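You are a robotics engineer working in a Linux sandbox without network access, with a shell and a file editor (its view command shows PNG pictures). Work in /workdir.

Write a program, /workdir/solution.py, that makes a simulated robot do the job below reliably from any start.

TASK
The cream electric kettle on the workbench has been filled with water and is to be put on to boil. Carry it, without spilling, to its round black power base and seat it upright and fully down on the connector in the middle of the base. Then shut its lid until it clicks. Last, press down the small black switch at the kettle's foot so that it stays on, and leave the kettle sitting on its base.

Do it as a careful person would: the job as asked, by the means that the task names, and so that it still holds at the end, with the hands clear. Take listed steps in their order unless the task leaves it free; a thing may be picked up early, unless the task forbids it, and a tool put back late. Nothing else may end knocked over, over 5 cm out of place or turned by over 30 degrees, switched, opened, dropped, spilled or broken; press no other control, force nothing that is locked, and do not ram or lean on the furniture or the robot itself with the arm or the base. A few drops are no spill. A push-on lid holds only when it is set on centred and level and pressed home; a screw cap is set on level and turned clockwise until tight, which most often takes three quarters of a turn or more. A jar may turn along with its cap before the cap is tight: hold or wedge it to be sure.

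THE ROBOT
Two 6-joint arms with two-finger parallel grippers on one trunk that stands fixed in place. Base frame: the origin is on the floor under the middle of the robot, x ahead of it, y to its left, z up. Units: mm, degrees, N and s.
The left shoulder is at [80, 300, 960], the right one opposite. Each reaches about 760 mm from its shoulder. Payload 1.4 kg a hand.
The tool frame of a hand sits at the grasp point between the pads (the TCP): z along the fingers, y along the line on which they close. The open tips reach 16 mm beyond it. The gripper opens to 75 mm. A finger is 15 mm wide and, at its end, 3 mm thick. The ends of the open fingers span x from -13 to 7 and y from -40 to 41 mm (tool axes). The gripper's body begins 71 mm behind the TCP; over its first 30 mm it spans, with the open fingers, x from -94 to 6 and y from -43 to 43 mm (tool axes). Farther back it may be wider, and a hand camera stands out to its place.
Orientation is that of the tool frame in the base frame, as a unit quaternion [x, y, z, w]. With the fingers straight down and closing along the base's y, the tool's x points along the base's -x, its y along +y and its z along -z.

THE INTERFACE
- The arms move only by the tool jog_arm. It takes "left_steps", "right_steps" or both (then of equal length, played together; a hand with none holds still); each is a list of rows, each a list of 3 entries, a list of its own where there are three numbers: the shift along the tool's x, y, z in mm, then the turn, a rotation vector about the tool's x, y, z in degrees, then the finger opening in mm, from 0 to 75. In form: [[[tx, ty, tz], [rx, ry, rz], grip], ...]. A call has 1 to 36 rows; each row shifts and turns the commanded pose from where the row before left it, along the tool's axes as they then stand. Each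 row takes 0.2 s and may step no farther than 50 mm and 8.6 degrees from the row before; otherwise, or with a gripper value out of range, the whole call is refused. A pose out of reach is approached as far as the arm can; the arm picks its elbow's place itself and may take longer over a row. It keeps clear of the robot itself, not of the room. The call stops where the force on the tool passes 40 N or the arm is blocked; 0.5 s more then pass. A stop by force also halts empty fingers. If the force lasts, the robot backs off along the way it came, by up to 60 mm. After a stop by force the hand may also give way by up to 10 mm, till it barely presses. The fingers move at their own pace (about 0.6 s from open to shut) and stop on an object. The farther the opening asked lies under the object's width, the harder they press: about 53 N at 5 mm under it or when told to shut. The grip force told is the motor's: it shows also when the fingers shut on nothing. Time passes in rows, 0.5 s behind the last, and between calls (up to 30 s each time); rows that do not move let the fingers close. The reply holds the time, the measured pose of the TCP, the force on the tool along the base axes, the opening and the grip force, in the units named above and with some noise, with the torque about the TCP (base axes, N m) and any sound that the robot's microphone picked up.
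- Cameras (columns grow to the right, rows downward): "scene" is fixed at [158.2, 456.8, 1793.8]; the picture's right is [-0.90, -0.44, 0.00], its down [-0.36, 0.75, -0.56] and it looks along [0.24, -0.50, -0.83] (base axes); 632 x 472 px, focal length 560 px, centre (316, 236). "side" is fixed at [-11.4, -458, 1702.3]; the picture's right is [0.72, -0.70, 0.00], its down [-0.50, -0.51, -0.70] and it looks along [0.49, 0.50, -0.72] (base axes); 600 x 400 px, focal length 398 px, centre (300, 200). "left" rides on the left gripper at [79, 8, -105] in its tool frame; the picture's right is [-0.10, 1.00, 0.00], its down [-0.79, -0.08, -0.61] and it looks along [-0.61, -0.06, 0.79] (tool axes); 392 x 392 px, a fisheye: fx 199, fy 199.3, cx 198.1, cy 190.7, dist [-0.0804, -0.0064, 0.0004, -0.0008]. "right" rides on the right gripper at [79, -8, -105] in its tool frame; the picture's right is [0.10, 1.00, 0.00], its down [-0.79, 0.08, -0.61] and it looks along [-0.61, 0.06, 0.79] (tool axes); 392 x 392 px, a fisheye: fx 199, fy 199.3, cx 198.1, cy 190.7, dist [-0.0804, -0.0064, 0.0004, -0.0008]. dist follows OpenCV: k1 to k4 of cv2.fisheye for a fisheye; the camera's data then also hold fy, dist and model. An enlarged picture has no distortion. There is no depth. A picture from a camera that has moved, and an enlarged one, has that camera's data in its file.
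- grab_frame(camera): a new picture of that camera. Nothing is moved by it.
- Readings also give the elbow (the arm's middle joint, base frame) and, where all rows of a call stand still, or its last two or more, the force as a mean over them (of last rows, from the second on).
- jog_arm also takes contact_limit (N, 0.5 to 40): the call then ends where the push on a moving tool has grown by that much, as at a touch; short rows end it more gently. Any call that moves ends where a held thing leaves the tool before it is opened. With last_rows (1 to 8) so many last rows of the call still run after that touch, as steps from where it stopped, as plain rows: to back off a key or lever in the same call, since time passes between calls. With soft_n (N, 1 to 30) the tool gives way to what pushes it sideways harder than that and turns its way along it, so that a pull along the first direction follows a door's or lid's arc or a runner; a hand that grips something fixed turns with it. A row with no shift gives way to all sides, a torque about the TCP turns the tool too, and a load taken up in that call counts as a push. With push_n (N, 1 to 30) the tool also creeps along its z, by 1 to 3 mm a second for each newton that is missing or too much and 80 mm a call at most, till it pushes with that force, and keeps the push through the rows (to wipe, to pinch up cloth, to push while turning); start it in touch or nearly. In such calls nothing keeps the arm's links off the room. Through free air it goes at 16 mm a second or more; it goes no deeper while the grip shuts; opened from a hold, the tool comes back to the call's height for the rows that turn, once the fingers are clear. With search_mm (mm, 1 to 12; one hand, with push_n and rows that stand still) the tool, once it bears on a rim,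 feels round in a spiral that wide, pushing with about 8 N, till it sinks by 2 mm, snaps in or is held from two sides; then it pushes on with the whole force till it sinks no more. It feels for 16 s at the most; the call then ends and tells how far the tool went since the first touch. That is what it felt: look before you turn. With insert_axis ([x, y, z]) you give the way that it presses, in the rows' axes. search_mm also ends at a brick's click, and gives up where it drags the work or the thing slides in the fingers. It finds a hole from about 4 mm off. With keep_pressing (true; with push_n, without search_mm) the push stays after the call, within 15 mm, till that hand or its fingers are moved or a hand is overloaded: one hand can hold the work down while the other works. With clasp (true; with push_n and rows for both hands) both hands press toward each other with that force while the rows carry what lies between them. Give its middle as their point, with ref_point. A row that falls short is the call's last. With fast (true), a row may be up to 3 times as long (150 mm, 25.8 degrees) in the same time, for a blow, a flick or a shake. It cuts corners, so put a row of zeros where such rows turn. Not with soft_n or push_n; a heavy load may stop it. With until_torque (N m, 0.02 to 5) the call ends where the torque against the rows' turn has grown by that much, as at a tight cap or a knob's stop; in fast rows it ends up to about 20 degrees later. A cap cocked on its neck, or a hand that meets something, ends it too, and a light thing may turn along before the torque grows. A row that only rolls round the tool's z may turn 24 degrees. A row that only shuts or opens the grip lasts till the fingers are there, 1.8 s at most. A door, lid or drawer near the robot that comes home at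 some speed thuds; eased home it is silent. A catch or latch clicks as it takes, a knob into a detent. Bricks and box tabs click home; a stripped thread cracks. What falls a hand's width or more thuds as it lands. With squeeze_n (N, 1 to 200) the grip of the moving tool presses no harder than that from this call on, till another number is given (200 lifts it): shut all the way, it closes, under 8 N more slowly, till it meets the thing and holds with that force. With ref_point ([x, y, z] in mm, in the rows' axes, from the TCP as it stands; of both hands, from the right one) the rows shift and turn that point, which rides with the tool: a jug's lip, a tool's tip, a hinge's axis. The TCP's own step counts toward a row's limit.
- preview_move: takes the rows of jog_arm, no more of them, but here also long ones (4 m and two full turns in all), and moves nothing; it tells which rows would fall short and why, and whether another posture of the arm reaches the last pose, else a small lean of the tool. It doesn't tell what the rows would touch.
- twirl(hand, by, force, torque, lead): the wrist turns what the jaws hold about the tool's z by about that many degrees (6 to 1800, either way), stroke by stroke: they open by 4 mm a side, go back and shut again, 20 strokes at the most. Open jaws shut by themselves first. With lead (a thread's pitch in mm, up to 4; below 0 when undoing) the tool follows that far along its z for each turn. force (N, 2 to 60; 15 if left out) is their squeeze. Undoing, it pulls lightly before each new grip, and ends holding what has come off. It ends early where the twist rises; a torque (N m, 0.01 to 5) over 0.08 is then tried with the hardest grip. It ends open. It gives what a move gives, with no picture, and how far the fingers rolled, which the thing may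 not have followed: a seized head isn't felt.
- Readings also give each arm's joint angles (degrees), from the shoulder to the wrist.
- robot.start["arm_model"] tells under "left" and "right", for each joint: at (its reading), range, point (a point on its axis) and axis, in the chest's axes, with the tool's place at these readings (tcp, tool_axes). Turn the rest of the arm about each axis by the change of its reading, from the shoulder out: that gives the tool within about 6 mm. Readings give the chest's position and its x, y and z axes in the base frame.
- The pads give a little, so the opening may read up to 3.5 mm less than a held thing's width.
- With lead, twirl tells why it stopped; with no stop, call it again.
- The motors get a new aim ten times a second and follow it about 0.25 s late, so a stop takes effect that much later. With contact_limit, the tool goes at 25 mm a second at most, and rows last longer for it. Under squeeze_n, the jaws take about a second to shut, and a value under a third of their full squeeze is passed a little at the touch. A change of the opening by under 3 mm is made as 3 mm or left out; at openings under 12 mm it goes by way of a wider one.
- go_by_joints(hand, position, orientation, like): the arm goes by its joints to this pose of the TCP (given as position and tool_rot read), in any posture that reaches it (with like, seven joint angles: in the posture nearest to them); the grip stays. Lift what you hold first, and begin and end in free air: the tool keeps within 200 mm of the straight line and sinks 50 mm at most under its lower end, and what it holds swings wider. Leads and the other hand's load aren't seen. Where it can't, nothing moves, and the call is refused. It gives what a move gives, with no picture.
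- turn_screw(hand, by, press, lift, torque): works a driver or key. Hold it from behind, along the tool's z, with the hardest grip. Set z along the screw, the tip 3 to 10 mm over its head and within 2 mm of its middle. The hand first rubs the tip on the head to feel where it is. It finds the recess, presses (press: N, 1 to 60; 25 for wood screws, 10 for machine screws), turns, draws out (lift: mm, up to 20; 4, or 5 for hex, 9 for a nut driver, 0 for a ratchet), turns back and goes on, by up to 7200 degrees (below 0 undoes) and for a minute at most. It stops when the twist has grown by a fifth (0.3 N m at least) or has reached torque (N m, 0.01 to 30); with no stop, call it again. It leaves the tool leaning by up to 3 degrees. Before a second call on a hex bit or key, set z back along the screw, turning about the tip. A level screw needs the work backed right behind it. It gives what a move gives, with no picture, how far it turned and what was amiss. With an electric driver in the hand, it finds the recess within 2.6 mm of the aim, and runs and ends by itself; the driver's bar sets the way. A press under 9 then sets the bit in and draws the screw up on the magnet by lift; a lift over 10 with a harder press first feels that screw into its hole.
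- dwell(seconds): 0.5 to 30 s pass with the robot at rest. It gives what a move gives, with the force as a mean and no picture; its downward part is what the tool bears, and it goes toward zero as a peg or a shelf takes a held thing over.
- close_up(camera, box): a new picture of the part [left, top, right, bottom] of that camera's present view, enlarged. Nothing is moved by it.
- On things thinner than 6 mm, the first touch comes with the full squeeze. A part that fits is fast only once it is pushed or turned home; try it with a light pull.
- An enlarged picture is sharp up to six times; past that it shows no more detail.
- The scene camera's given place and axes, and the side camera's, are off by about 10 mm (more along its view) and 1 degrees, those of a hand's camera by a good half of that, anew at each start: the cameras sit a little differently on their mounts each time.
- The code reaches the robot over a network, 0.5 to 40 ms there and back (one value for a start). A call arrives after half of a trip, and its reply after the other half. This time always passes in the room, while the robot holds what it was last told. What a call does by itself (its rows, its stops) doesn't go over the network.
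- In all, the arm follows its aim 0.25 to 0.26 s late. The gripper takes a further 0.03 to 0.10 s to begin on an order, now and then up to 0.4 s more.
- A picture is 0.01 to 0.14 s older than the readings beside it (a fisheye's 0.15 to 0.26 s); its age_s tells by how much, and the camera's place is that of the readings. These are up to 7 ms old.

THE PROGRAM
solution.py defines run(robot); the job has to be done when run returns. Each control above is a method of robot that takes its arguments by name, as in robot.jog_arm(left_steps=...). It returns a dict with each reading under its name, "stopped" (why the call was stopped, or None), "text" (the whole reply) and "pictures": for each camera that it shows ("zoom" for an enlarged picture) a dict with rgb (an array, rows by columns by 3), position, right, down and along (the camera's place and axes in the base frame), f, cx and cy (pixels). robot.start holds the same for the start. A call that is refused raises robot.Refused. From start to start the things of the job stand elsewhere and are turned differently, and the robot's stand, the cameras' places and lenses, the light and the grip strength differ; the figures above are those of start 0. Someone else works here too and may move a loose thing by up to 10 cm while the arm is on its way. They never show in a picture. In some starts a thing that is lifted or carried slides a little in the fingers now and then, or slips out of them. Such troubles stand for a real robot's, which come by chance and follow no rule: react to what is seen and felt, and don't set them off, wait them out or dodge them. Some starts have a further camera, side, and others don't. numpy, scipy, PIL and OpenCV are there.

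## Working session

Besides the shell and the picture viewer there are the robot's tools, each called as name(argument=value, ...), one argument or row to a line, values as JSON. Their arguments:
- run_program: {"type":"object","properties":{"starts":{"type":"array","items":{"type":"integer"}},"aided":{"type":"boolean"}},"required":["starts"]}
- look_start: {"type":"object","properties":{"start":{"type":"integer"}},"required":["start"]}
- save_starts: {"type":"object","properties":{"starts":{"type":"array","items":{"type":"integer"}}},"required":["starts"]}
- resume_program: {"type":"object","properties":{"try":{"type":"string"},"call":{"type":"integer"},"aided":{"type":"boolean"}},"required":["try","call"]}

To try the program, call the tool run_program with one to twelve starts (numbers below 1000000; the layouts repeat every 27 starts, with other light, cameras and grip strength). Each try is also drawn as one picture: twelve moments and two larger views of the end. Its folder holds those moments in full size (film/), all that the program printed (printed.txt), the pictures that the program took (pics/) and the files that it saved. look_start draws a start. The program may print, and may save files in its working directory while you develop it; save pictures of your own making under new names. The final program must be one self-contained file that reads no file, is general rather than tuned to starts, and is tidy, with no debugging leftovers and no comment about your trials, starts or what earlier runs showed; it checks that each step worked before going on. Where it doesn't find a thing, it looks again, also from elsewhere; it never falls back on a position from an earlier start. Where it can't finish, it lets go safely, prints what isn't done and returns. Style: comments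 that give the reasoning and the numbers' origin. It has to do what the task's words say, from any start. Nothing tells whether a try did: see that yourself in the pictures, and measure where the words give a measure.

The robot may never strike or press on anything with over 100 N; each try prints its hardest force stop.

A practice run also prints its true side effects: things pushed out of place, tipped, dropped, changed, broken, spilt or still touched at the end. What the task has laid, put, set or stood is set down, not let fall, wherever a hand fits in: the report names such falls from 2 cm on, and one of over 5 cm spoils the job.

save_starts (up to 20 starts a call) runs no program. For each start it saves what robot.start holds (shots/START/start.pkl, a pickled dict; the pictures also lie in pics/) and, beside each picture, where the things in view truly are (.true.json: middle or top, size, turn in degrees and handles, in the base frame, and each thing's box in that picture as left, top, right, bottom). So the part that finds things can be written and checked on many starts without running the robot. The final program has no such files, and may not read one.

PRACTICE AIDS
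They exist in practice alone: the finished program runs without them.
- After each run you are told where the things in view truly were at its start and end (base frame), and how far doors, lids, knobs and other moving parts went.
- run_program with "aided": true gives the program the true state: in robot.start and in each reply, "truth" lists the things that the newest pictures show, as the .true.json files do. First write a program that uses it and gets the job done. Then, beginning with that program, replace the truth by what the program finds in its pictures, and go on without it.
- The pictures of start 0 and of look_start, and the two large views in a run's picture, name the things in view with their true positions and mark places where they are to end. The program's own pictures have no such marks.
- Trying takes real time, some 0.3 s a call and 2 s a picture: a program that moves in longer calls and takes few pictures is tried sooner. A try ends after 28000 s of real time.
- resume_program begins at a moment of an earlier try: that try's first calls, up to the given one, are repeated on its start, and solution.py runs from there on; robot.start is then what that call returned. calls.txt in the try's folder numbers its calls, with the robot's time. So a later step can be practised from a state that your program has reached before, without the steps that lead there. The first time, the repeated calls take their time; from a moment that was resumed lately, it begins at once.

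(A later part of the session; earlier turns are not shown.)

```bash
cd /workdir && ls && wc -l src/*.py aid.py && cat mk.sh && cat src/a_head.py src/b_shapes.py
```

```text
__pycache__
aid.py
aid_job.py
build.sh
cal_job.py
col_job.py
dev.py
fake.py
grip_job.py
kin.py
lg.py
mk.sh
mont.py
montage.py
off.py
pics
reach.py
rect.py
runs
shapefit.py
shots
show_truth.py
sn.py
solution.py
src
start0
t1.py
t2.py
t3.py
t4.py
v
vis.py
   80 src/a_head.py
  222 src/b_shapes.py
  253 src/b_vision.py
  186 src/c_motion.py
  118 src/d_eyes.py
  170 src/e_plan.py
  253 src/f_job.py
   47 aid.py
 1329 total
./build.sh src/a_head.py src/b_shapes.py src/b_vision.py src/c_motion.py src/d_eyes.py src/e_plan.py src/f_job.py aid.py && python3 -m py_compile solution.py
from collections import namedtuple

import cv2
import numpy as np
from scipy.interpolate import CubicSpline
from scipy.spatial.transform import Rotation

UP = np.array([0.0, 0.0, 1.0])


class Setback(Exception):
    """A step did not work; the job looks again and may try anew."""


# ---------------------------------------------------------------- poses (4 x 4, mm)

def unit(vectors):
    return vectors / (np.linalg.norm(vectors, axis=-1, keepdims=True) + 1e-12)


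def turn(rotvec_deg):
    return Rotation.from_rotvec(np.asarray(rotvec_deg, float), degrees=True).as_matrix()


def turn_of(rot):
    return Rotation.from_matrix(rot).as_rotvec(degrees=True)


def pose(position, rot=np.eye(3)):
    out = np.eye(4)
    out[:3, :3], out[:3, 3] = rot, position
    return out


def inverse(frame):
    return pose(-frame[:3, :3].T @ frame[:3, 3], frame[:3, :3].T)


def apply(frame, points):
    return np.asarray(points, float) @ frame[:3, :3].T + frame[:3, 3]


def shifted(frame, by):
    return pose(frame[:3, 3] + by, frame[:3, :3])


def backed(frame, mm):
    """A tool pose drawn back along its fingers."""
    return shifted(frame, -mm * frame[:3, 2])


def blend(a, b, share):
    return pose(a[:3, 3] + share * (b[:3, 3] - a[:3, 3]),
                a[:3, :3] @ turn(share * turn_of(a[:3, :3].T @ b[:3, :3])))


def apart(a, b):
    """Distance and angle between two poses."""
    return np.linalg.norm(a[:3, 3] - b[:3, 3]), np.linalg.norm(turn_of(a[:3, :3].T @ b[:3, :3]))


def upright(position, yaw):
    return pose(position, turn([0, 0, yaw]))


def yaw_of(frame):
    return np.degrees(np.arctan2(frame[1, 0], frame[0, 0]))


def tilt_of(frame):
    return np.degrees(np.arccos(min(1.0, frame[2, 2])))


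def wrapped(angle):
    return (angle + 180.0) % 360.0 - 180.0


def tool_pose(position, heading, pitch):
    """Fingers along a compass heading, pitched down, closing sideways, camera underneath."""
    return pose(position, turn([0, 0, heading]) @ turn([0, 90.0 + pitch, 0]))


# ---------------------------------------------------------------- shapes
# Measured on enlarged pictures. The kettle's frame lies under its axis, x toward the handle.

WALL = np.array([[0, 12, 35, 100, 160, 195], [76.8, 78.5, 78, 70.6, 63.8, 59.5]])     # height, radius
BAND = 17.2                                      # top of the black band round the foot
RIM = np.array([59.5, 195.6])
HANDLE = np.array([[66, 179.5], [99.5, 181], [116, 173], [121.5, 159], [124.3, 114.5], [126.3, 70.3],
                   [119, 53], [100.3, 44], [80, 40]])        # centre line: x, z
HANDLE_RADIUS = 11.0
GAUGE = np.array([-112, -92, 44, 145.5])         # water gauge: bearings, then heights
HINGE, LID_OPEN = np.array([61, 0, 198.5]), 82.0
LID = np.array([-2, 54.4, -42.5, 198, 3.9])            # centre x, radius, straight front x, height, edge
KNOB = np.array([-15, 0, 217.0])
SWITCH_BEARING, SWITCH_PIVOT, SWITCH_ON = -60.0, np.array([72.6, 0, 22]), 14.0
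PADDLE = np.array([102, 124, 10.6, 23, 2.4])       # from, to, half width, height, edge
DISH = np.array([89.5, 22.4])                     # the base's radius and height
SEAT = 16.5                                       # height of the face that the kettle stands on
FINGER = np.array([[17, 5, -10, -25, -40], [1.7, 4.5, 7, 13, 19], [-2, -14, -24, -33.3, -44]])  # z, thickness, far x
DARK, PLAIN = True, False                         # is the inner side of an edge surely the darker?


def spaced(corners, step):
    """Evenly spaced points along a smooth-enough line of corners, with the line's direction."""
    corners = np.asarray(corners, float)
    run = np.r_[0, np.cumsum(np.linalg.norm(np.diff(corners, axis=0), axis=1))]
    count = max(1, round(run[-1] / step))
    at = (np.arange(count) + 0.5) * run[-1] / count
    ahead, behind = (np.stack([np.interp(at + d, run, c) for c in corners.T], 1) for d in (1, -1))
    return (ahead + behind) / 2, unit(ahead - behind)


def around(bearings, radius, z):
    bearings, radius, z = np.broadcast_arrays(np.radians(bearings), radius, z)
    return np.stack([radius * np.cos(bearings), radius * np.sin(bearings), z], -1)


def on_wall(bearings, z):
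    return around(bearings, np.interp(z, *WALL), z)


def hinged(pivot, angle):
    return pose(pivot) @ pose([0, 0, 0], turn([0, angle, 0])) @ pose(-pivot)


def edge(line, eye, outward, dark, radius=0.0):
    """The outline that a line or tube shows to an eye: points, normals across the view, kind."""
    points, along = line
    across = np.cross(along, points - eye)
    far = np.linalg.norm(across, axis=1, keepdims=True)
    toward = np.cross(along, across / far)
    if outward is not None:
        across = across * np.sign(np.sum(across * outward, 1, keepdims=True) + 1e-9)
    lean = np.minimum(radius / far, 0.9)
    normals = across / far * np.sqrt(1 - lean ** 2) + toward * lean
    return points + radius * normals, normals, np.full(len(points), dark)


def plate(corners, eye, radius, step):
    line = spaced(corners, step)
    return edge(line, eye, line[0] - line[0].mean(0), DARK, radius)


def flanks(profile, heights, eye, dark):
    """Left and right outline of a turned body."""
    radius = np.interp(heights, *profile)
    slope = (np.interp(heights + 2, *profile) - np.interp(heights - 2, *profile)) / 4
    spread = np.arccos(np.clip((radius + slope * (eye[2] - heights)) / np.hypot(*eye[:2]), -1, 1))
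    bearings = np.degrees(np.arctan2(eye[1], eye[0]) + np.array([spread, -spread]))
    return (around(bearings, radius, heights).reshape(-1, 3),
            unit(around(bearings, 1, -slope).reshape(-1, 3)), np.full(2 * len(heights), dark))


def behind_body(profile, points, eye, margin):
    steps = np.geomspace(4, 400, 30)[:, None, None]
    ray = points + steps * unit(eye - points)
    z = ray[..., 2]
    return ((z > -margin) & (z < profile[0][-1] + margin) & (steps[..., 0] < np.linalg.norm(eye - points, axis=1))
            & (np.hypot(ray[..., 0], ray[..., 1]) < np.interp(z, *profile) + margin)).any(0)


def behind_balls(centres, radii, points, eye):
    depth = unit(points - eye) @ (centres - eye).T
    miss = np.sum((centres - eye) ** 2, 1) - depth ** 2
    return ((miss < radii ** 2) & (depth > radii)
            & (depth < np.linalg.norm(points - eye, axis=1)[:, None])).any(1)


class Thing:
    """Something of known shape. Its measures are its size (%) and the angles of moving parts."""

    twists = (0,)

    def __init__(self, frame, measures=(100.0, LID_OPEN, 0.0)):
        self.frame, self.measures = frame, np.array(measures, float)
        self.doubt = np.zeros(9)

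    def at(self, frame):
        return type(self)(frame, self.measures)

    def doubted(self, mm=0.0, degrees=0.0, measures=0.0):
        """Sets how far place, turn (base axes) and measures may be off, for the next fit."""
        self.doubt = np.concatenate([np.broadcast_to(part, 3) for part in (mm, degrees, measures)])
        return self

    def local(self, points):
        return apply(inverse(self.frame), points) * 100 / self.measures[0]

    def world(self, points):
        return apply(self.frame, np.asarray(points) * self.measures[0] / 100)

    def place(self, local_pose):
        return pose(self.world(local_pose[:3, 3]), self.frame[:3, :3] @ local_pose[:3, :3])

    def hides(self, points, eye, margin):
        return np.zeros(len(points), bool)


class Pot(Thing):
    """What the kettle shows alike from every side."""

    def parts(self, eye):
        facing = np.degrees(np.arctan2(eye[1], eye[0])) + np.linspace(-1, 1, 61) * np.degrees(
            np.arccos(min(0.9, WALL[1, 0] / np.hypot(*eye[:2]))))
        band, foot = spaced(on_wall(facing, BAND), 7), spaced(on_wall(facing, 0), 14)
        rim = spaced(around(np.linspace(-135, 135, 55), *RIM), 12)
        return [(outline, 0, np.eye(4)) for outline in (
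            flanks(WALL, np.linspace(22, 180, 17), eye, PLAIN), edge(band, eye, UP, DARK),
            edge(foot, eye, -UP, DARK), edge(rim, eye, rim[0] * [1, 1, 0], eye[2] > RIM[1]))]

    def hides(self, points, eye, margin):
        return behind_body(WALL, points, eye, margin)


class Kettle(Pot):
    twists = (0, -7, 7)                           # fits begin at several yaws: the gauge's stripes mislead

    def lid(self):
        return hinged(HINGE, self.measures[1])

    def switch(self):
        return upright([0, 0, 0], SWITCH_BEARING) @ hinged(SWITCH_PIVOT, self.measures[2])

    def handle(self):
        knots = np.r_[0, np.cumsum(np.linalg.norm(np.diff(HANDLE, axis=0), axis=1))]
        x, z = CubicSpline(knots, HANDLE, bc_type="natural")(np.linspace(0, knots[-1], 60)).T
        return spaced(np.c_[x, 0 * x, z], 8)

    def parts(self, eye):
        """Outlines, each with the number of the measure that moves it and that part's hinge."""
        tube, along = self.handle()
        gauge = spaced(on_wall(GAUGE[[0, 0, 0, 1, 1, 1, 0]], np.interp([0, 1, 2, 2, 1, 0, 0], [0, 2], GAUGE[2:])), 12)
        fixed = [edge((tube, way * along), eye, None, DARK, HANDLE_RADIUS) for way in (1, -1)]
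        if unit(eye - gauge[0].mean(0)) @ around(GAUGE[:2].mean(), 1, 0) > 0.3:
            fixed.append(edge(gauge, eye, gauge[0] - gauge[0].mean(0), DARK))
        lid = around(np.linspace(15, 345, 67), LID[1], LID[3]) + [LID[0], 0, 0]
        lid[:, 0] = np.maximum(lid[:, 0], LID[2])
        near, far, half, z, _ = PADDLE
        paddle = np.array([[near, half, z], [far, half, z], [far, -half, z], [near, -half, z]])
        return super().parts(eye) + [(outline, 0, np.eye(4)) for outline in fixed] + [
            (plate(apply(self.lid(), lid), eye, LID[4], 10), 1, pose(HINGE)),
            (plate(apply(self.switch(), paddle), eye, PADDLE[4], 5), 2, self.switch() @ pose(SWITCH_PIVOT))]

    def balls(self):
        """Balls (x, y, z, radius) that roughly fill it."""
        heights = np.linspace(20, 150, 5)
        slim = np.r_[self.handle()[0][::2], around(np.arange(0, 360, 30), RIM[0] - 8, RIM[1] - 8),
                     apply(self.lid(), np.r_[around(np.arange(0, 360, 30), 46, LID[3]), [KNOB]]),
                     apply(self.switch(), [[90, 0, 20], [115, 0, 20]]), [[-68, 0, 188]]]
        return np.r_[np.c_[self.world(np.outer(heights, UP)), np.interp(heights, *WALL)],
                     np.c_[self.world(slim), np.full(len(slim), 12)]]

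    def hides(self, points, eye, margin):
        start, end = apply(inverse(self.lid()), points), apply(inverse(self.lid()), eye)
        way = unit(end - start)
        run = (LID[3] - start[:, 2]) / (way[:, 2] + 1e-9)
        x, y, _ = (start + run[:, None] * way).T
        by_lid = (run > 0) & (np.abs(start[:, 2] - LID[3]) > LID[4] + 0.1) & (np.hypot(x, y) < LID[1] + 6)
        return (by_lid | super().hides(points, eye, margin)
                | behind_balls(self.handle()[0], HANDLE_RADIUS + margin, points, eye))


class Base(Thing):
    def profile(self):
        return np.array([[0, DISH[1]], [DISH[0], DISH[0]]])

    def parts(self, eye):
        toward = np.degrees(np.arctan2(eye[1], eye[0]))
        spread = np.degrees(np.arccos(min(0.9, DISH[0] / np.hypot(*eye[:2]))))
        near = toward + np.linspace(-spread, spread, 61)
        back = spaced(around(toward + np.linspace(spread, 360 - spread, 61), *DISH), 7)
        return [(outline, 0, np.eye(4)) for outline in (
            edge(back, eye, back[0] * [1, 1, 0], DARK), flanks(self.profile(), np.linspace(4, 19, 4), eye, DARK),
            edge(spaced(around(near, *DISH), 12), eye, UP, PLAIN),
            edge(spaced(around(near, DISH[0], 0), 10), eye, -UP, DARK))]

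    def balls(self):
        return np.c_[self.world(around(np.arange(0, 360, 20), DISH[0] - 10, 11)), np.full(18, 12)]

    def hides(self, points, eye, margin):
        return behind_body(self.profile(), points, eye, margin)


class Fingers(Thing):
    """The wide open fingers in the tool frame, as their own camera sees them."""

    def parts(self, eye):
        z, thickness, far = FINGER
        outlines = []
        for side in (-1, 1):
            outer, inner = np.c_[7 + 0 * z, side * (37.5 + thickness), z], np.c_[far, side * 37.5 + 0 * z, z]
            line = spaced(np.r_[outer[::-1], inner], 3)
            outlines.append((edge(line, eye, line[0] - [0, side * 40, -30], DARK), 0, np.eye(4)))
        return outlines


def hand_balls(gap):
    """Balls (x, y, z, radius) that roughly fill a gripper, in its tool frame."""
    balls = np.array([[1, 2, 8, 9], [-3, 3, -8, 12], [-8, 6, -27, 17], [-15, 10, -50, 25], [-35, 0, -80, 40.0]])
    balls[:, 1] += gap / 2
    return np.r_[balls, balls * [1, -1, 1, 1], [[-35, 0, -85, 45], [-44, 0, -130, 38], [80, 0, -110, 22]]]
```

```bash
cd /workdir && cat src/b_vision.py
```

```text
# ---------------------------------------------------------------- seeing
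# A thing is found by laying its outline on the edges in the pictures. Each camera's own place is
# fitted along with it, since none of them is exactly where it is said to be.

FIXED_DOUBT, HAND_DOUBT = (10.0, 1.0), (8.0, 3.0)        # mm and degrees, as the maker gives them
SURE = 0.36                                              # support that clutter does not reach
NO_SCREENS = np.zeros((0, 3)), np.zeros(0)
Outline = namedtuple("Outline", "points normals dark part motion")


class View(Thing):
    def __init__(self, picture, doubt, screens=NO_SCREENS, frame=None):
        axes = np.array([picture[key] for key in ("right", "down", "along")], float).T
        told = pose(picture["position"], Rotation.from_matrix(axes).as_matrix())
        super().__init__(told if frame is None else frame)
        self.doubted(*doubt)
        self.picture, self.screens, self.slopes = picture, screens, {}
        # Channels: brightness and two hues. Steps count against brightness, so alike in shade.
        red, green, blue = (np.asarray(picture["rgb"], np.float32) + 20).transpose(2, 0, 1)
        hues = cv2.GaussianBlur(np.dstack([red - blue, green - (red + blue) / 2]), (0, 0), 1.0)
        self.tones = np.dstack([cv2.GaussianBlur((red + green + blue) / 3, (0, 0), 0.6), hues])

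    def pixels(self, points):
        """Where points fall in the picture, and which of them lie within it."""
        lens = self.picture
        x, y, z = np.moveaxis(apply(inverse(self.frame), points), -1, 0)
        if lens.get("model") == "fisheye":
            off = np.hypot(x, y) + 1e-9
            angle = np.arctan2(off, z)
            gain = angle * np.polyval([*lens["dist"][::-1], 1], angle ** 2) / off
            inside = (angle < 1.4) & (gain * off * lens["f"] < 0.48 * len(self.tones))
        else:
            gain, inside = 1 / np.maximum(z, 1), z > 1
        u = lens["cx"] - 0.5 + lens["f"] * gain * x
        v = lens["cy"] - 0.5 + lens.get("fy", lens["f"]) * gain * y
        rows, columns = self.tones.shape[:2]
        return np.stack([u, v], -1), inside & (u > 2) & (v > 2) & (u < columns - 3) & (v < rows - 3)

    def outline(self, thing, others=()):
        """The part of a thing's outline that this camera should see, in the base frame."""
        eye, found = self.frame[:3, 3], []
        for (points, normals, dark), part, hinge in thing.parts(thing.local(eye)):
            motion = np.zeros((len(points), 3))           # mm along the normal per unit of measure
            motion[:, part] = np.radians(np.sum(normals * np.cross(hinge[:3, 1], points - hinge[:3, 3]), 1))
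            motion[:, 0] = np.sum(normals * points, 1) / 100
            found.append((points, normals, dark, np.full(len(points), part), motion))
        local, normals, *rest = map(np.concatenate, zip(*found))
        points = thing.world(local)
        seen = self.pixels(points)[1] & ~thing.hides(local, thing.local(eye), -0.7)
        seen &= ~behind_balls(*self.screens, apply(inverse(self.frame), points), np.zeros(3))
        for other in others:
            if type(other) is not type(thing):
                seen &= ~other.hides(other.local(points), other.local(eye), 1.0)
        return Outline(*(each[seen] for each in (points, normals @ thing.frame[:3, :3].T, *rest)))

    def agreement(self, outline, moves, blur):
        """For each of many moves (4 x 4) of an outline: how well it lies on edges, up to 1."""
        if blur not in self.slopes:
            soft = cv2.GaussianBlur(self.tones, (0, 0), blur)
            slope = (np.gradient(soft, axis=1) + 1j * np.gradient(soft, axis=0)) * 2.5 * blur / soft[..., :1]
            unsigned = np.sum(slope ** 2, 2)
            self.slopes[blur] = slope[..., 0] / (np.abs(slope[..., 0]) + 0.2), unsigned / (np.abs(unsigned) + 0.01)
        turned = moves[:, :3, :3].transpose(0, 2, 1)
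        points = outline.points @ turned + moves[:, None, :3, 3]
        at, inside = self.pixels(points)
        across = (self.pixels(points + outline.normals @ turned)[0] - at) @ [1, -1j]
        across /= np.abs(across) + 1e-9
        u, v = np.moveaxis(np.where(inside[..., None], at + 0.5, 0).astype(int), -1, 0)
        signed, unsigned = (each[v, u] for each in self.slopes[blur])
        signed = signed * across
        fit = np.where(outline.dark, signed.real - np.abs(signed.imag) / 2, 0.6 * (unsigned * across ** 2).real)
        return np.sum(np.maximum(fit, -0.2) * inside, 1) / (len(outline.dark) + 1e-9)

    def blur_for(self, point, mm):
        at = self.pixels(point + np.array([np.zeros(3), self.frame[:3, 0]]))[0]
        return float(np.clip(np.round(2 * mm * np.linalg.norm(at[1] - at[0])) / 2, 1, 12))

    def edges(self, outline, reach):
        """Along each normal: mm to the likeliest edge, its strength, and the size of a pixel."""
        points, normals = outline.points[:, None], outline.normals[:, None]
        pixel = 1 / np.linalg.norm(self.pixels(points + normals)[0] - self.pixels(points)[0], axis=2)
        share = np.linspace(-1, 1, 41)
        reach = np.maximum(reach, 2.5 * pixel)
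        gap = np.maximum(0.8 * pixel, reach / 20)
        inner, outer = (cv2.remap(self.tones, self.pixels(points + (reach * share + side)[..., None] * normals)[0]
                                  .astype(np.float32), None, cv2.INTER_CUBIC, borderMode=cv2.BORDER_REPLICATE)
                        for side in (-gap, gap))
        step = np.where(outline.dark[:, None], (outer - inner)[..., 0], np.linalg.norm(outer - inner, axis=2))
        contrast = np.maximum(2 * step / (outer + inner)[..., 0] - 0.025, 0)       # less the grain
        peaks = contrast[:, 1:-1] * (step[:, 1:-1] >= np.maximum(step[:, :-2], step[:, 2:]))
        strength = peaks / (peaks + 0.05)
        best = np.argmax(strength * np.exp(-1.2 * share[1:-1] ** 2), 1)
        return reach[:, 0] * share[1 + best], strength[np.arange(len(best)), best], pixel[:, 0]

    def support(self, thing, others=(), part=None):
        """How well the visible outline, or that of one part, lies on edges, and its number of points."""
        outline = self.outline(thing, others)
        if part is not None:
            outline = Outline(*(each[outline.part == part] for each in outline))
        if not len(outline.part):
            return 0.0, 0
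        offset, strength, pixel = self.edges(outline, 4.0)
        near = strength / (1 + (offset / (0.8 + pixel / 2)) ** 2)
        along = self.agreement(outline, np.eye(4)[None], self.blur_for(outline.points.mean(0), 1.0))[0]
        return (near.mean() + along) / 2, len(near)


def adjust(pairs, reaches, others=(), expected=None, sightings=None):
    """Least squares on things and cameras, so that outlines meet edges sought ever more narrowly.

    pairs lists which view shows which thing. Each is held to where it is expected by its doubt.
    With sightings (for each pair, the thing's pose in the camera's frame) these stand in for edges.
    """
    bodies = list(dict.fromkeys(body for pair in pairs for body in pair))
    expected = {body: body.frame for body in bodies} | (expected or {})
    measures = {body: body.measures.copy() for body in bodies}
    hold = 1 / (np.concatenate([body.doubt for body in bodies]) + 1e-3) ** 2
    for reach in reaches:
        rows, offsets, weights, scales = [np.zeros((0, len(hold)))], [[]], [[]], [[]]
        for view, thing in pairs:
            outline = view.outline(thing, others)
            if not len(outline.points):
                continue
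            offset, strength, pixel = view.edges(outline, reach)
            if sightings:
                sighted = apply(view.frame @ sightings[view, thing] @ inverse(thing.frame), outline.points)
                offset, strength = np.sum((sighted - outline.points) * outline.normals, 1), 1.0
            row = np.zeros((len(offset), len(bodies), 9))
            for body, sign in ((thing, 1), (view, -1)):
                lever = np.radians(np.cross(outline.points - body.frame[:3, 3], outline.normals))
                row[:, bodies.index(body), :6] = sign * np.c_[outline.normals, lever]
            row[:, bodies.index(thing), 6:] = outline.motion
            rows.append(row.reshape(len(offset), -1))
            offsets.append(offset)
            weights.append(strength / (1 + pixel ** 2 + (0 if sightings else reach / 3) ** 2))
            scales.append(np.maximum(reach / 4, pixel / 2))
        rows, offsets, weights, scales = map(np.concatenate, (rows, offsets, weights, scales))
        strayed = np.concatenate([np.r_[body.frame[:3, 3] - expected[body][:3, 3],
                                        turn_of(body.frame[:3, :3] @ expected[body][:3, :3].T),
                                        body.measures - measures[body]] for body in bodies])
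        step = np.zeros(len(hold))
        for slack in (3, 2, 1, 1):
            weighted = rows.T * (weights / (1 + ((offsets - rows @ step) / (slack * scales)) ** 2) ** 2)
            step = np.linalg.solve(weighted @ rows + np.diag(hold), weighted @ offsets - hold * strayed)
        for body, change in zip(bodies, step.reshape(-1, 9)):
            body.frame = pose(body.frame[:3, 3] + change[:3], turn(change[3:6]) @ body.frame[:3, :3])
            body.measures = body.measures + change[6:]


def moves_about(centre, shifts, turns):
    moves = np.tile(np.eye(4), (len(shifts), 1, 1))
    moves[:, :3, :3] = turn(turns)
    moves[:, :3, 3] = centre + shifts - moves[:, :3, :3] @ centre
    return moves


def lock(view, thing, others=()):
    """Seeks a thing near its expected place in one picture. Gives it as seen, and its support."""
    eye, outline = view.frame[:3, 3], view.outline(thing, others)
    if len(outline.points) < 20:
        return thing, 0.0
    middle = outline.points.mean(0)
    # Across the view the camera's doubt adds to the thing's; try all shifts up to 2.2 times that.
    span = 2.2 * np.linalg.norm([thing.doubt[:3].max(), view.doubt[0],
                                 np.radians(view.doubt[3]) * np.linalg.norm(middle - eye)])
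    first = unit(np.cross(middle - eye, view.frame[:3, 0]))
    grid = np.mgrid[-span:span:4.0, -span:span:4.0].reshape(2, -1).T
    grid = grid[np.hypot(*grid.T) < span]
    turns = np.degrees(grid @ [first, np.cross(unit(middle - eye), first)] / np.linalg.norm(middle - eye))
    moves = moves_about(eye, 0 * turns, turns)
    score = view.agreement(outline, moves, view.blur_for(middle, 2.5)) - 0.05 * np.sum(grid ** 2, 1) / span ** 2
    results, told = [], view.frame
    for _ in range(3):
        best = np.argmax(score)
        score[np.hypot(*(grid - grid[best]).T) < 12] = -9
        for twist in thing.twists:
            seen = thing.at(thing.frame @ upright([0, 0, 0], twist))
            seen.doubt, view.frame = thing.doubt, inverse(moves[best]) @ told
            adjust([(view, seen)], (14, 12, 9, 6, 4, 3), others, {view: told, seen: thing.frame})
            results.append((view.support(seen, others)[0], seen.at(told @ inverse(view.frame) @ seen.frame)))
        view.frame = told
        if max(result[0] for result in results) > SURE + 0.1:
            break
    support, seen = max(results, key=lambda result: result[0])
    return seen, support


def evidence(view, thing, others=()):
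    seen, support = lock(view, thing, others)
    return max(0.0, support - SURE + 0.06) * np.sqrt(len(view.outline(seen, others).part))


def search(views, thing, others=()):
    """Seeks a thing that stands anywhere within reach on the bench; gives None if it isn't seen."""
    grid = np.mgrid[330:830:8.0, -440:440:8.0].reshape(2, -1).T
    spots = np.c_[grid, np.full(len(grid), thing.frame[2, 3])]
    candidates = []
    for view in views:
        # A round thing that is turned with the line of sight shows the same outline at every spot.
        bearings = np.degrees(np.arctan2(*(view.frame[:2, 3] - grid).T[::-1]))
        in_view = view.pixels(spots)[1]
        if not in_view.any():
            continue
        middle = np.argmin(np.linalg.norm(grid - grid[in_view].mean(0), axis=1))
        sample = (Pot if isinstance(thing, Pot) else Base)(upright(spots[middle], bearings[middle]), thing.measures)
        screens, view.screens = view.screens, NO_SCREENS
        outline, view.screens = view.outline(sample), screens
        blur = view.blur_for(spots[middle], 3.0)
        score = view.agreement(outline, moves_about(spots[middle], spots - spots[middle],
                                                    np.outer(bearings - bearings[middle], UP)), blur)
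        for _ in range(4):
            spot = spots[np.argmax(score)]
            score[np.linalg.norm(spots - spot, axis=1) < 40] = -9
            near = spots[np.linalg.norm(spots - spot, axis=1) < 17] - spot
            tried = []
            for yaw in range(0, 360, 8) if isinstance(thing, Pot) else [0]:
                fit = view.agreement(view.outline(thing.at(upright(spot, yaw)), others),
                                     moves_about(spot, near, 0 * near), blur)
                tried.append((fit.max(), yaw, np.argmax(fit)))
            _, yaw, shift = max(tried)
            found = thing.at(upright(spot + near[shift], yaw)).doubted([5, 5, 8], [0, 0, 6])
            candidates.append((evidence(view, found, others), found))
    best = sorted((each for each in candidates if each[0] > 0), key=lambda each: -each[0])[:5]
    weighed = [(sum(evidence(view, found.doubted([20, 20, 8], [0, 0, 8]), others) for view in views), found)
               for _, found in best]
    DEBUG_SEARCH(weighed)
    total, found = max(weighed, key=lambda each: each[0], default=(0, None))
    return found if total > 1.2 else None


def fit(views, things, others):
    """Fits things, and the cameras that see them, to all pictures at once. Gives the pairs used."""
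    sightings = {}
    for view in views:
        for thing in things:
            seen, support = lock(view, thing, others)
            if support > SURE:
                sightings[view, thing] = inverse(view.frame) @ seen.frame
    before = {body: (body.frame, body.measures) for body in [*views, *things]}
    expected = {body: frame for body, (frame, _) in before.items()}
    while sightings:
        pairs = list(sightings)
        adjust(pairs, (200, 60, 20), others, expected, sightings)
        adjust(pairs, (8, 5, 4, 3, 2), others, expected)
        supports = [view.support(thing, others)[0] for view, thing in pairs]
        if min(supports) > SURE - 0.04:
            break
        del sightings[pairs[np.argmin(supports)]]
        for body in before:
            body.frame, body.measures = before[body]
    return list(sightings)
```

```bash
cd /workdir && cat src/c_motion.py src/d_eyes.py
```

```text
# ---------------------------------------------------------------- the arms
# The joints are springs with friction. So each joint is aimed beyond its goal: by what the load
# will bend it, and by what it was last found to trail in that direction.

JOINTS = [0, 1, 3, 4, 5, 6]                  # the model's third joint is a dummy
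STIFFNESS = np.array([80, 80, 80, 10, 10, 10.0])        # N m / rad, from sag against read force
FRICTION = np.array([0.25, 0.8, 0.7, 0.5, 0.35, 0.35])  # degrees by which a joint trails its aim
MOST_LEAD = np.array([1.2, 4, 3, 6, 3, 5.0])            # more than this means it leans on something
ELBOW_UP = np.array([0, 30, 90, 0, 90, 0.0])
NO_LOAD = np.zeros(3)


class Arm:
    """Poses are true ones, as far as known: readings put right by what the hand's camera saw."""

    def __init__(self, robot, side):
        self.robot, self.side = robot, side
        self.sign = 1 if side == "left" else -1
        model = robot.start["arm_model"][side]
        chest = np.array(robot.start["chest position"])
        self.zero = np.array(model["at"])[JOINTS]
        self.limits = np.array(model["range"])[JOINTS].T
        self.points = np.array(model["point"])[JOINTS] + chest
        self.axes = unit(np.array(model["axis"])[JOINTS])
        self.rest = pose(np.array(model["tcp"]) + chest,
                         Rotation.from_matrix(np.array(model["tool_axes"]).T).as_matrix())
        self.shift, self.twist = np.zeros(3), np.eye(3)
        self.unseen = 1.0                        # 0 to 1: how much the hand has done since it was seen
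        self.read(robot.start)
        self.command = self.reading
        self.mount = inverse(self.reading) @ View(robot.start["pictures"][side], HAND_DOUBT).frame
        self.grip, self.heard = 75.0, ""
        self.unload()

    def unload(self):
        self.force, self.force_at = NO_LOAD, np.zeros(3)
        self.lead = np.zeros(6)
        self.breakaway = np.array([-FRICTION, FRICTION])

    def read(self, reply):
        self.reading = pose(reply[self.side + "_position"],
                            Rotation.from_quat(reply[self.side + "_tool_rot"]).as_matrix())
        self.gap = reply[self.side + "_finger_gap"]
        self.q = self.solve(self.tool, np.array(reply[self.side + "_joint angles"])[JOINTS])[0]

    def true(self, reading):
        return pose(reading[:3, 3] + self.shift, reading[:3, :3] @ self.twist)

    @property
    def tool(self):
        return self.true(self.reading)

    def seen_at(self, tool):
        self.shift, self.twist = tool[:3, 3] - self.reading[:3, 3], self.reading[:3, :3].T @ tool[:3, :3]
        self.unseen = 0.0

    def chain(self, q):
        """The tool's pose as it would read, joint points and joint axes at joint angles q."""
        rots = turn(self.axes * (q - self.zero)[:, None])
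        rot, shift = np.eye(3), np.zeros(3)
        points, axes = np.empty((6, 3)), np.empty((6, 3))
        for i in range(6):
            points[i], axes[i] = rot @ self.points[i] + shift, rot @ self.axes[i]
            rot = rot @ rots[i]
            shift = points[i] - rot @ self.points[i]
        return pose(shift, rot) @ self.rest, points, axes

    def solve(self, goal, q):
        """Joint angles for a tool pose, and whether they reach it."""
        q = np.array(q, float)
        for _ in range(25):
            reading, points, axes = self.chain(q)
            tool = self.true(reading)
            miss = np.r_[goal[:3, 3] - tool[:3, 3],
                         200 * np.radians(turn_of(goal[:3, :3] @ tool[:3, :3].T))]
            if np.linalg.norm(miss) < 0.05:
                break
            jac = np.vstack([np.cross(axes, reading[:3, 3] - points).T, 200 * axes.T])
            step = np.degrees(np.linalg.solve(jac.T @ jac + 30 * np.eye(6), jac.T @ miss))
            q = np.clip(q + step * min(1.0, 25 / (np.abs(step).max() + 1e-9)), *self.limits)
        return q, np.linalg.norm(miss) < 1.0

    def yielding(self, q, force, at):
        """Degrees by which each joint's aim must lead for the tool to exert a force at a point."""
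        reading, points, axes = self.chain(q)
        lever = (apply(self.true(reading), at) - self.shift - points) / 1000
        return np.degrees(np.sum(axes * np.cross(lever, force), 1) / STIFFNESS)

    def room(self, goal, force=NO_LOAD, at=np.zeros(3)):
        """Degrees left to the nearest joint limit at a pose, below zero if out of reach."""
        q, reached = self.solve(goal, ELBOW_UP)
        if not reached:
            return -1.0
        both = np.array([q, q + self.yielding(q, force, at)])
        return float(np.minimum(both - self.limits[0], self.limits[1] - both).min())

    def balls(self, q=None, gap=None):
        """Balls (x, y, z, radius) that roughly fill the arm and its hand."""
        reading, joints, _ = self.chain(self.q if q is None else q)
        links = np.concatenate([np.linspace(a, b, 7) for a, b in zip(joints[1:4], joints[2:5])])
        hand = hand_balls(self.gap if gap is None else gap)
        return np.r_[np.c_[links + self.shift, np.full(len(links), 42)],
                     np.c_[apply(self.true(reading), hand[:, :3]), hand[:, 3]]]

    def send(self, commands, still=1):
        rows = []
        for goal in commands:
            mm, degrees = apart(self.command, goal)
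            start, parts = self.command, int(max(mm / 45, degrees / 8)) + 1
            for part in range(1, parts + 1):
                to = blend(start, goal, part / parts)
                step = inverse(self.command) @ to
                rows.append([step[:3, 3].tolist(), turn_of(step[:3, :3]).tolist(), self.grip])
                self.command = to
        rows += [[[0, 0, 0], [0, 0, 0], self.grip]] * still
        for first in range(0, len(rows), 36):
            reply = self.robot.jog_arm(**{self.side + "_steps": rows[first:first + 36]})
            self.read(reply)
            self.heard += reply["text"]
            DEBUG(self, reply)
            if reply["stopped"]:
                self.command = self.reading
                self.unload()
                raise Setback(f"{self.side} arm {reply['stopped']}")

    def track(self, path, force=None, free=True):
        """Leads the joints through a list of angles, a row each, while the force ramps to a new one.

        Only in free air does a joint's trailing tell of its friction.
        """
        force = self.force if force is None else np.asarray(force, float)
        commands, last, way = [], self.q, np.zeros(6)
        for i, q in enumerate(path):
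            if free:
                moving = np.abs(q - last) > 0.08
                way = np.where(moving, np.sign(q - last), way)
                last = np.where(moving, q, last)
                self.lead = np.select([way > 0, way < 0], self.breakaway[::-1], self.lead)
            now = self.force + (force - self.force) * (i + 1) / len(path)
            aim = np.clip(q + self.yielding(q, now, self.force_at) + self.lead,
                          self.limits[0] + 0.5, self.limits[1] - 0.5)
            commands.append(self.chain(aim)[0])
        self.unseen = min(1.0, self.unseen + 0.25 + np.abs(path[-1] - self.q).max() / 40)
        self.force = force
        DEBUG_TRACK(self, way, aim, path[-1])
        self.send(commands)
        if free:
            trail = np.clip(aim - self.q - self.yielding(self.q, force, self.force_at), -MOST_LEAD, MOST_LEAD)
            low, high = self.breakaway
            self.breakaway = np.array([
                np.select([way < 0, way > 0], [trail, np.clip(low, trail - 3 * FRICTION, trail - FRICTION)], low),
                np.select([way > 0, way < 0], [trail, np.clip(high, trail + FRICTION, trail + 3 * FRICTION)], high)])

    def follow(self, poses, **options):
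        path, q = [], self.q
        for goal in poses:
            q = self.solve(goal, q)[0]
            mm, degrees = apart(self.true(self.chain(q)[0]), goal)
            if mm > 8 or degrees > 4:
                raise Setback(f"the {self.side} arm cannot reach {goal[:3, 3].round()}")
            path.append(q)
        self.track(path, **options)

    def line(self, goal, mm=25.0, degrees=6.0, rows=1, **options):
        """Straight to a pose, by so many mm and degrees a row, easing in and out."""
        far, angle = apart(self.tool, goal)
        rows = max(rows, int(1.3 * max(far / mm, angle / degrees)) + 1)
        self.follow([blend(self.tool, goal, share) for share in eased(rows)], **options)

    def settle(self, goal, mm=1.5, degrees=1.0, tries=3):
        for _ in range(tries):
            far, angle = apart(self.tool, goal)
            if far < mm and angle < degrees:
                break
            self.line(goal, mm=10, degrees=2.5)

        self.grip = float(opening)
        self.send([], still=3)


def eased(rows):
    share = np.arange(1, rows + 1) / rows
    return share - 0.6 * np.sin(2 * np.pi * share) / (2 * np.pi)


# ---------------------------------------------------------------- keeping track of the things

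KNOWN_DOUBT = (2.5, 0.2)                     # of a camera that hasn't moved since it was fitted
BENCH_GUESS = 860.0                          # the robot's stand varies by 1 cm; the fit finds the rest


class Watch:
    """Takes pictures and keeps the places of the kettle, its base and the hands up to date."""

    def __init__(self, robot, arms):
        self.robot, self.arms = robot, arms
        self.fixed = {name: View(picture, FIXED_DOUBT)
                      for name, picture in robot.start["pictures"].items() if name in ("scene", "side")}
        self.kettle, self.base = Kettle(pose(BENCH_GUESS * UP)), Base(pose(BENCH_GUESS * UP))
        self.surveyed, self.pairs = False, []

    def screened(self, view, own=None):
        """Tells a view what the arms hide from it."""
        balls = np.concatenate([arm.balls() + [0, 0, 0, 3 if arm is own else 12] for arm in self.arms])
        view.screens = apply(inverse(view.frame), balls[:, :3]), balls[:, 3]
        return view

    def hand_view(self, arm):
        picture = self.robot.grab_frame(camera=arm.side)["pictures"][arm.side]
        doubt = np.add(KNOWN_DOUBT, arm.unseen * np.subtract(HAND_DOUBT, KNOWN_DOUBT))
        return self.screened(View(picture, doubt, frame=arm.tool @ arm.mount), arm)

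    def fixed_views(self, things=()):
        """Whole pictures of the fixed cameras or, of those that see them, enlarged ones of things."""
        views = {}
        for name, whole in self.fixed.items():
            if things:
                points = np.concatenate([whole.outline(thing).points for thing in things])
                if len(points) < 20:
                    continue
                at = whole.pixels(points)[0]
                margin = 45 * whole.picture["f"] / np.linalg.norm(points[0] - whole.frame[:3, 3])
                box = np.clip([at.min(0) - margin, at.max(0) + margin], 0, whole.tones.shape[1::-1])
                picture = self.robot.close_up(camera=name, box=box.astype(int).ravel().tolist())["pictures"]["zoom"]
            else:
                picture = self.robot.grab_frame(camera=name)["pictures"][name]
            doubt = KNOWN_DOUBT if self.surveyed else FIXED_DOUBT
            views[name] = self.screened(View(picture, doubt, frame=whole.frame))
        return views

    def find_mount(self, arm):
        """How a hand's camera sits on its mount shows in where it sees the open fingers."""
        view = self.hand_view(arm).doubted(5.0, 0.6)
        view.screens = NO_SCREENS
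        fingers, support = lock(view, Fingers(arm.tool))
        DEBUG_MOUNT(arm, view, fingers, support)
        if support > SURE:
            arm.mount = inverse(fingers.frame) @ view.frame

    def look(self, things):
        """Fits things near where they are expected.

        Gives, for each, which share of all that the cameras should see of it was found.
        """
        views = {arm: self.hand_view(arm) for arm in self.arms} | self.fixed_views(things)
        both = [self.kettle, self.base]
        DEBUG_BEFORE(self, views, things)
        self.pairs = fit(list(views.values()), things, both)
        for camera, view in views.items():
            if any(view is used for used, _ in self.pairs):
                if camera in self.arms:
                    camera.seen_at(view.frame @ inverse(camera.mount))
                elif not self.surveyed:
                    self.fixed[camera].frame = view.frame
        DEBUG_LOOK(self, views, things, self.pairs)
        return [np.average([(view, thing) in self.pairs for view in views.values()],
                           weights=[len(view.outline(thing, both).part) + 1 for view in views.values()])
                for thing in things]

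    def angle_of(self, part, angles):
        """Which angle of the kettle's lid (part 1) or switch (2) suits the last pictures best."""
        def support(angle):
            self.kettle.measures[part] = angle
            found = np.array([view.support(thing, [self.base], part)
                              for view, thing in self.pairs if thing is self.kettle] + [(0.2, 10)])
            return np.average(found[:, 0], weights=found[:, 1])
        DEBUG_ANGLE(part, [(angle, round(float(support(angle)), 2)) for angle in angles])
        self.kettle.measures[part] = max(angles, key=support)
        return self.kettle.measures[part]

    def check_standing(self, thing):
        """Looks whether a thing still stands where it did, else finds it anew. Gives how far it moved."""
        before = thing.frame
        if self.look([thing.doubted([4, 4, 0.5], [0, 0, 3])])[0] < 0.55:
            thing.frame = before
            self.seek([thing], self.arms)
            if not self.look([thing.doubted([25, 25, 0.5], [0, 0, 8])])[0]:
                raise Setback(f"the {type(thing).__name__.lower()} was lost from view")
        return np.linalg.norm(thing.world([125 * (thing is self.kettle), 0, 0])
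                              - thing.at(before).world([125 * (thing is self.kettle), 0, 0]))

    def seek(self, things, arms):
        """Searches the whole bench for things that stand on it."""
        views = [*map(self.hand_view, arms), *self.fixed_views().values()]
        for thing in things:
            others = [self.kettle] if thing is self.base else []
            found = search(views, thing.at(pose(self.base.frame[2, 3] * UP)), others)
            if found is None:
                raise Setback(f"the {type(thing).__name__.lower()} is nowhere to be seen")
            thing.frame = found.frame

    def survey(self):
        """Finds both things, their size, the bench's height and where the cameras really are."""
        both = [self.kettle, self.base]
        self.seek(both, self.arms)
        self.kettle.doubted([20, 20, 8], [0, 0, 8], [0 if self.surveyed else 1.5, 3, 0])
        self.base.doubted([20, 20, 8])
        if not all(self.look(both)):
            raise Setback("the kettle or its base was not seen again")
        self.base.measures[0] = self.kettle.measures[0]          # they are made for each other
        self.surveyed = True
```

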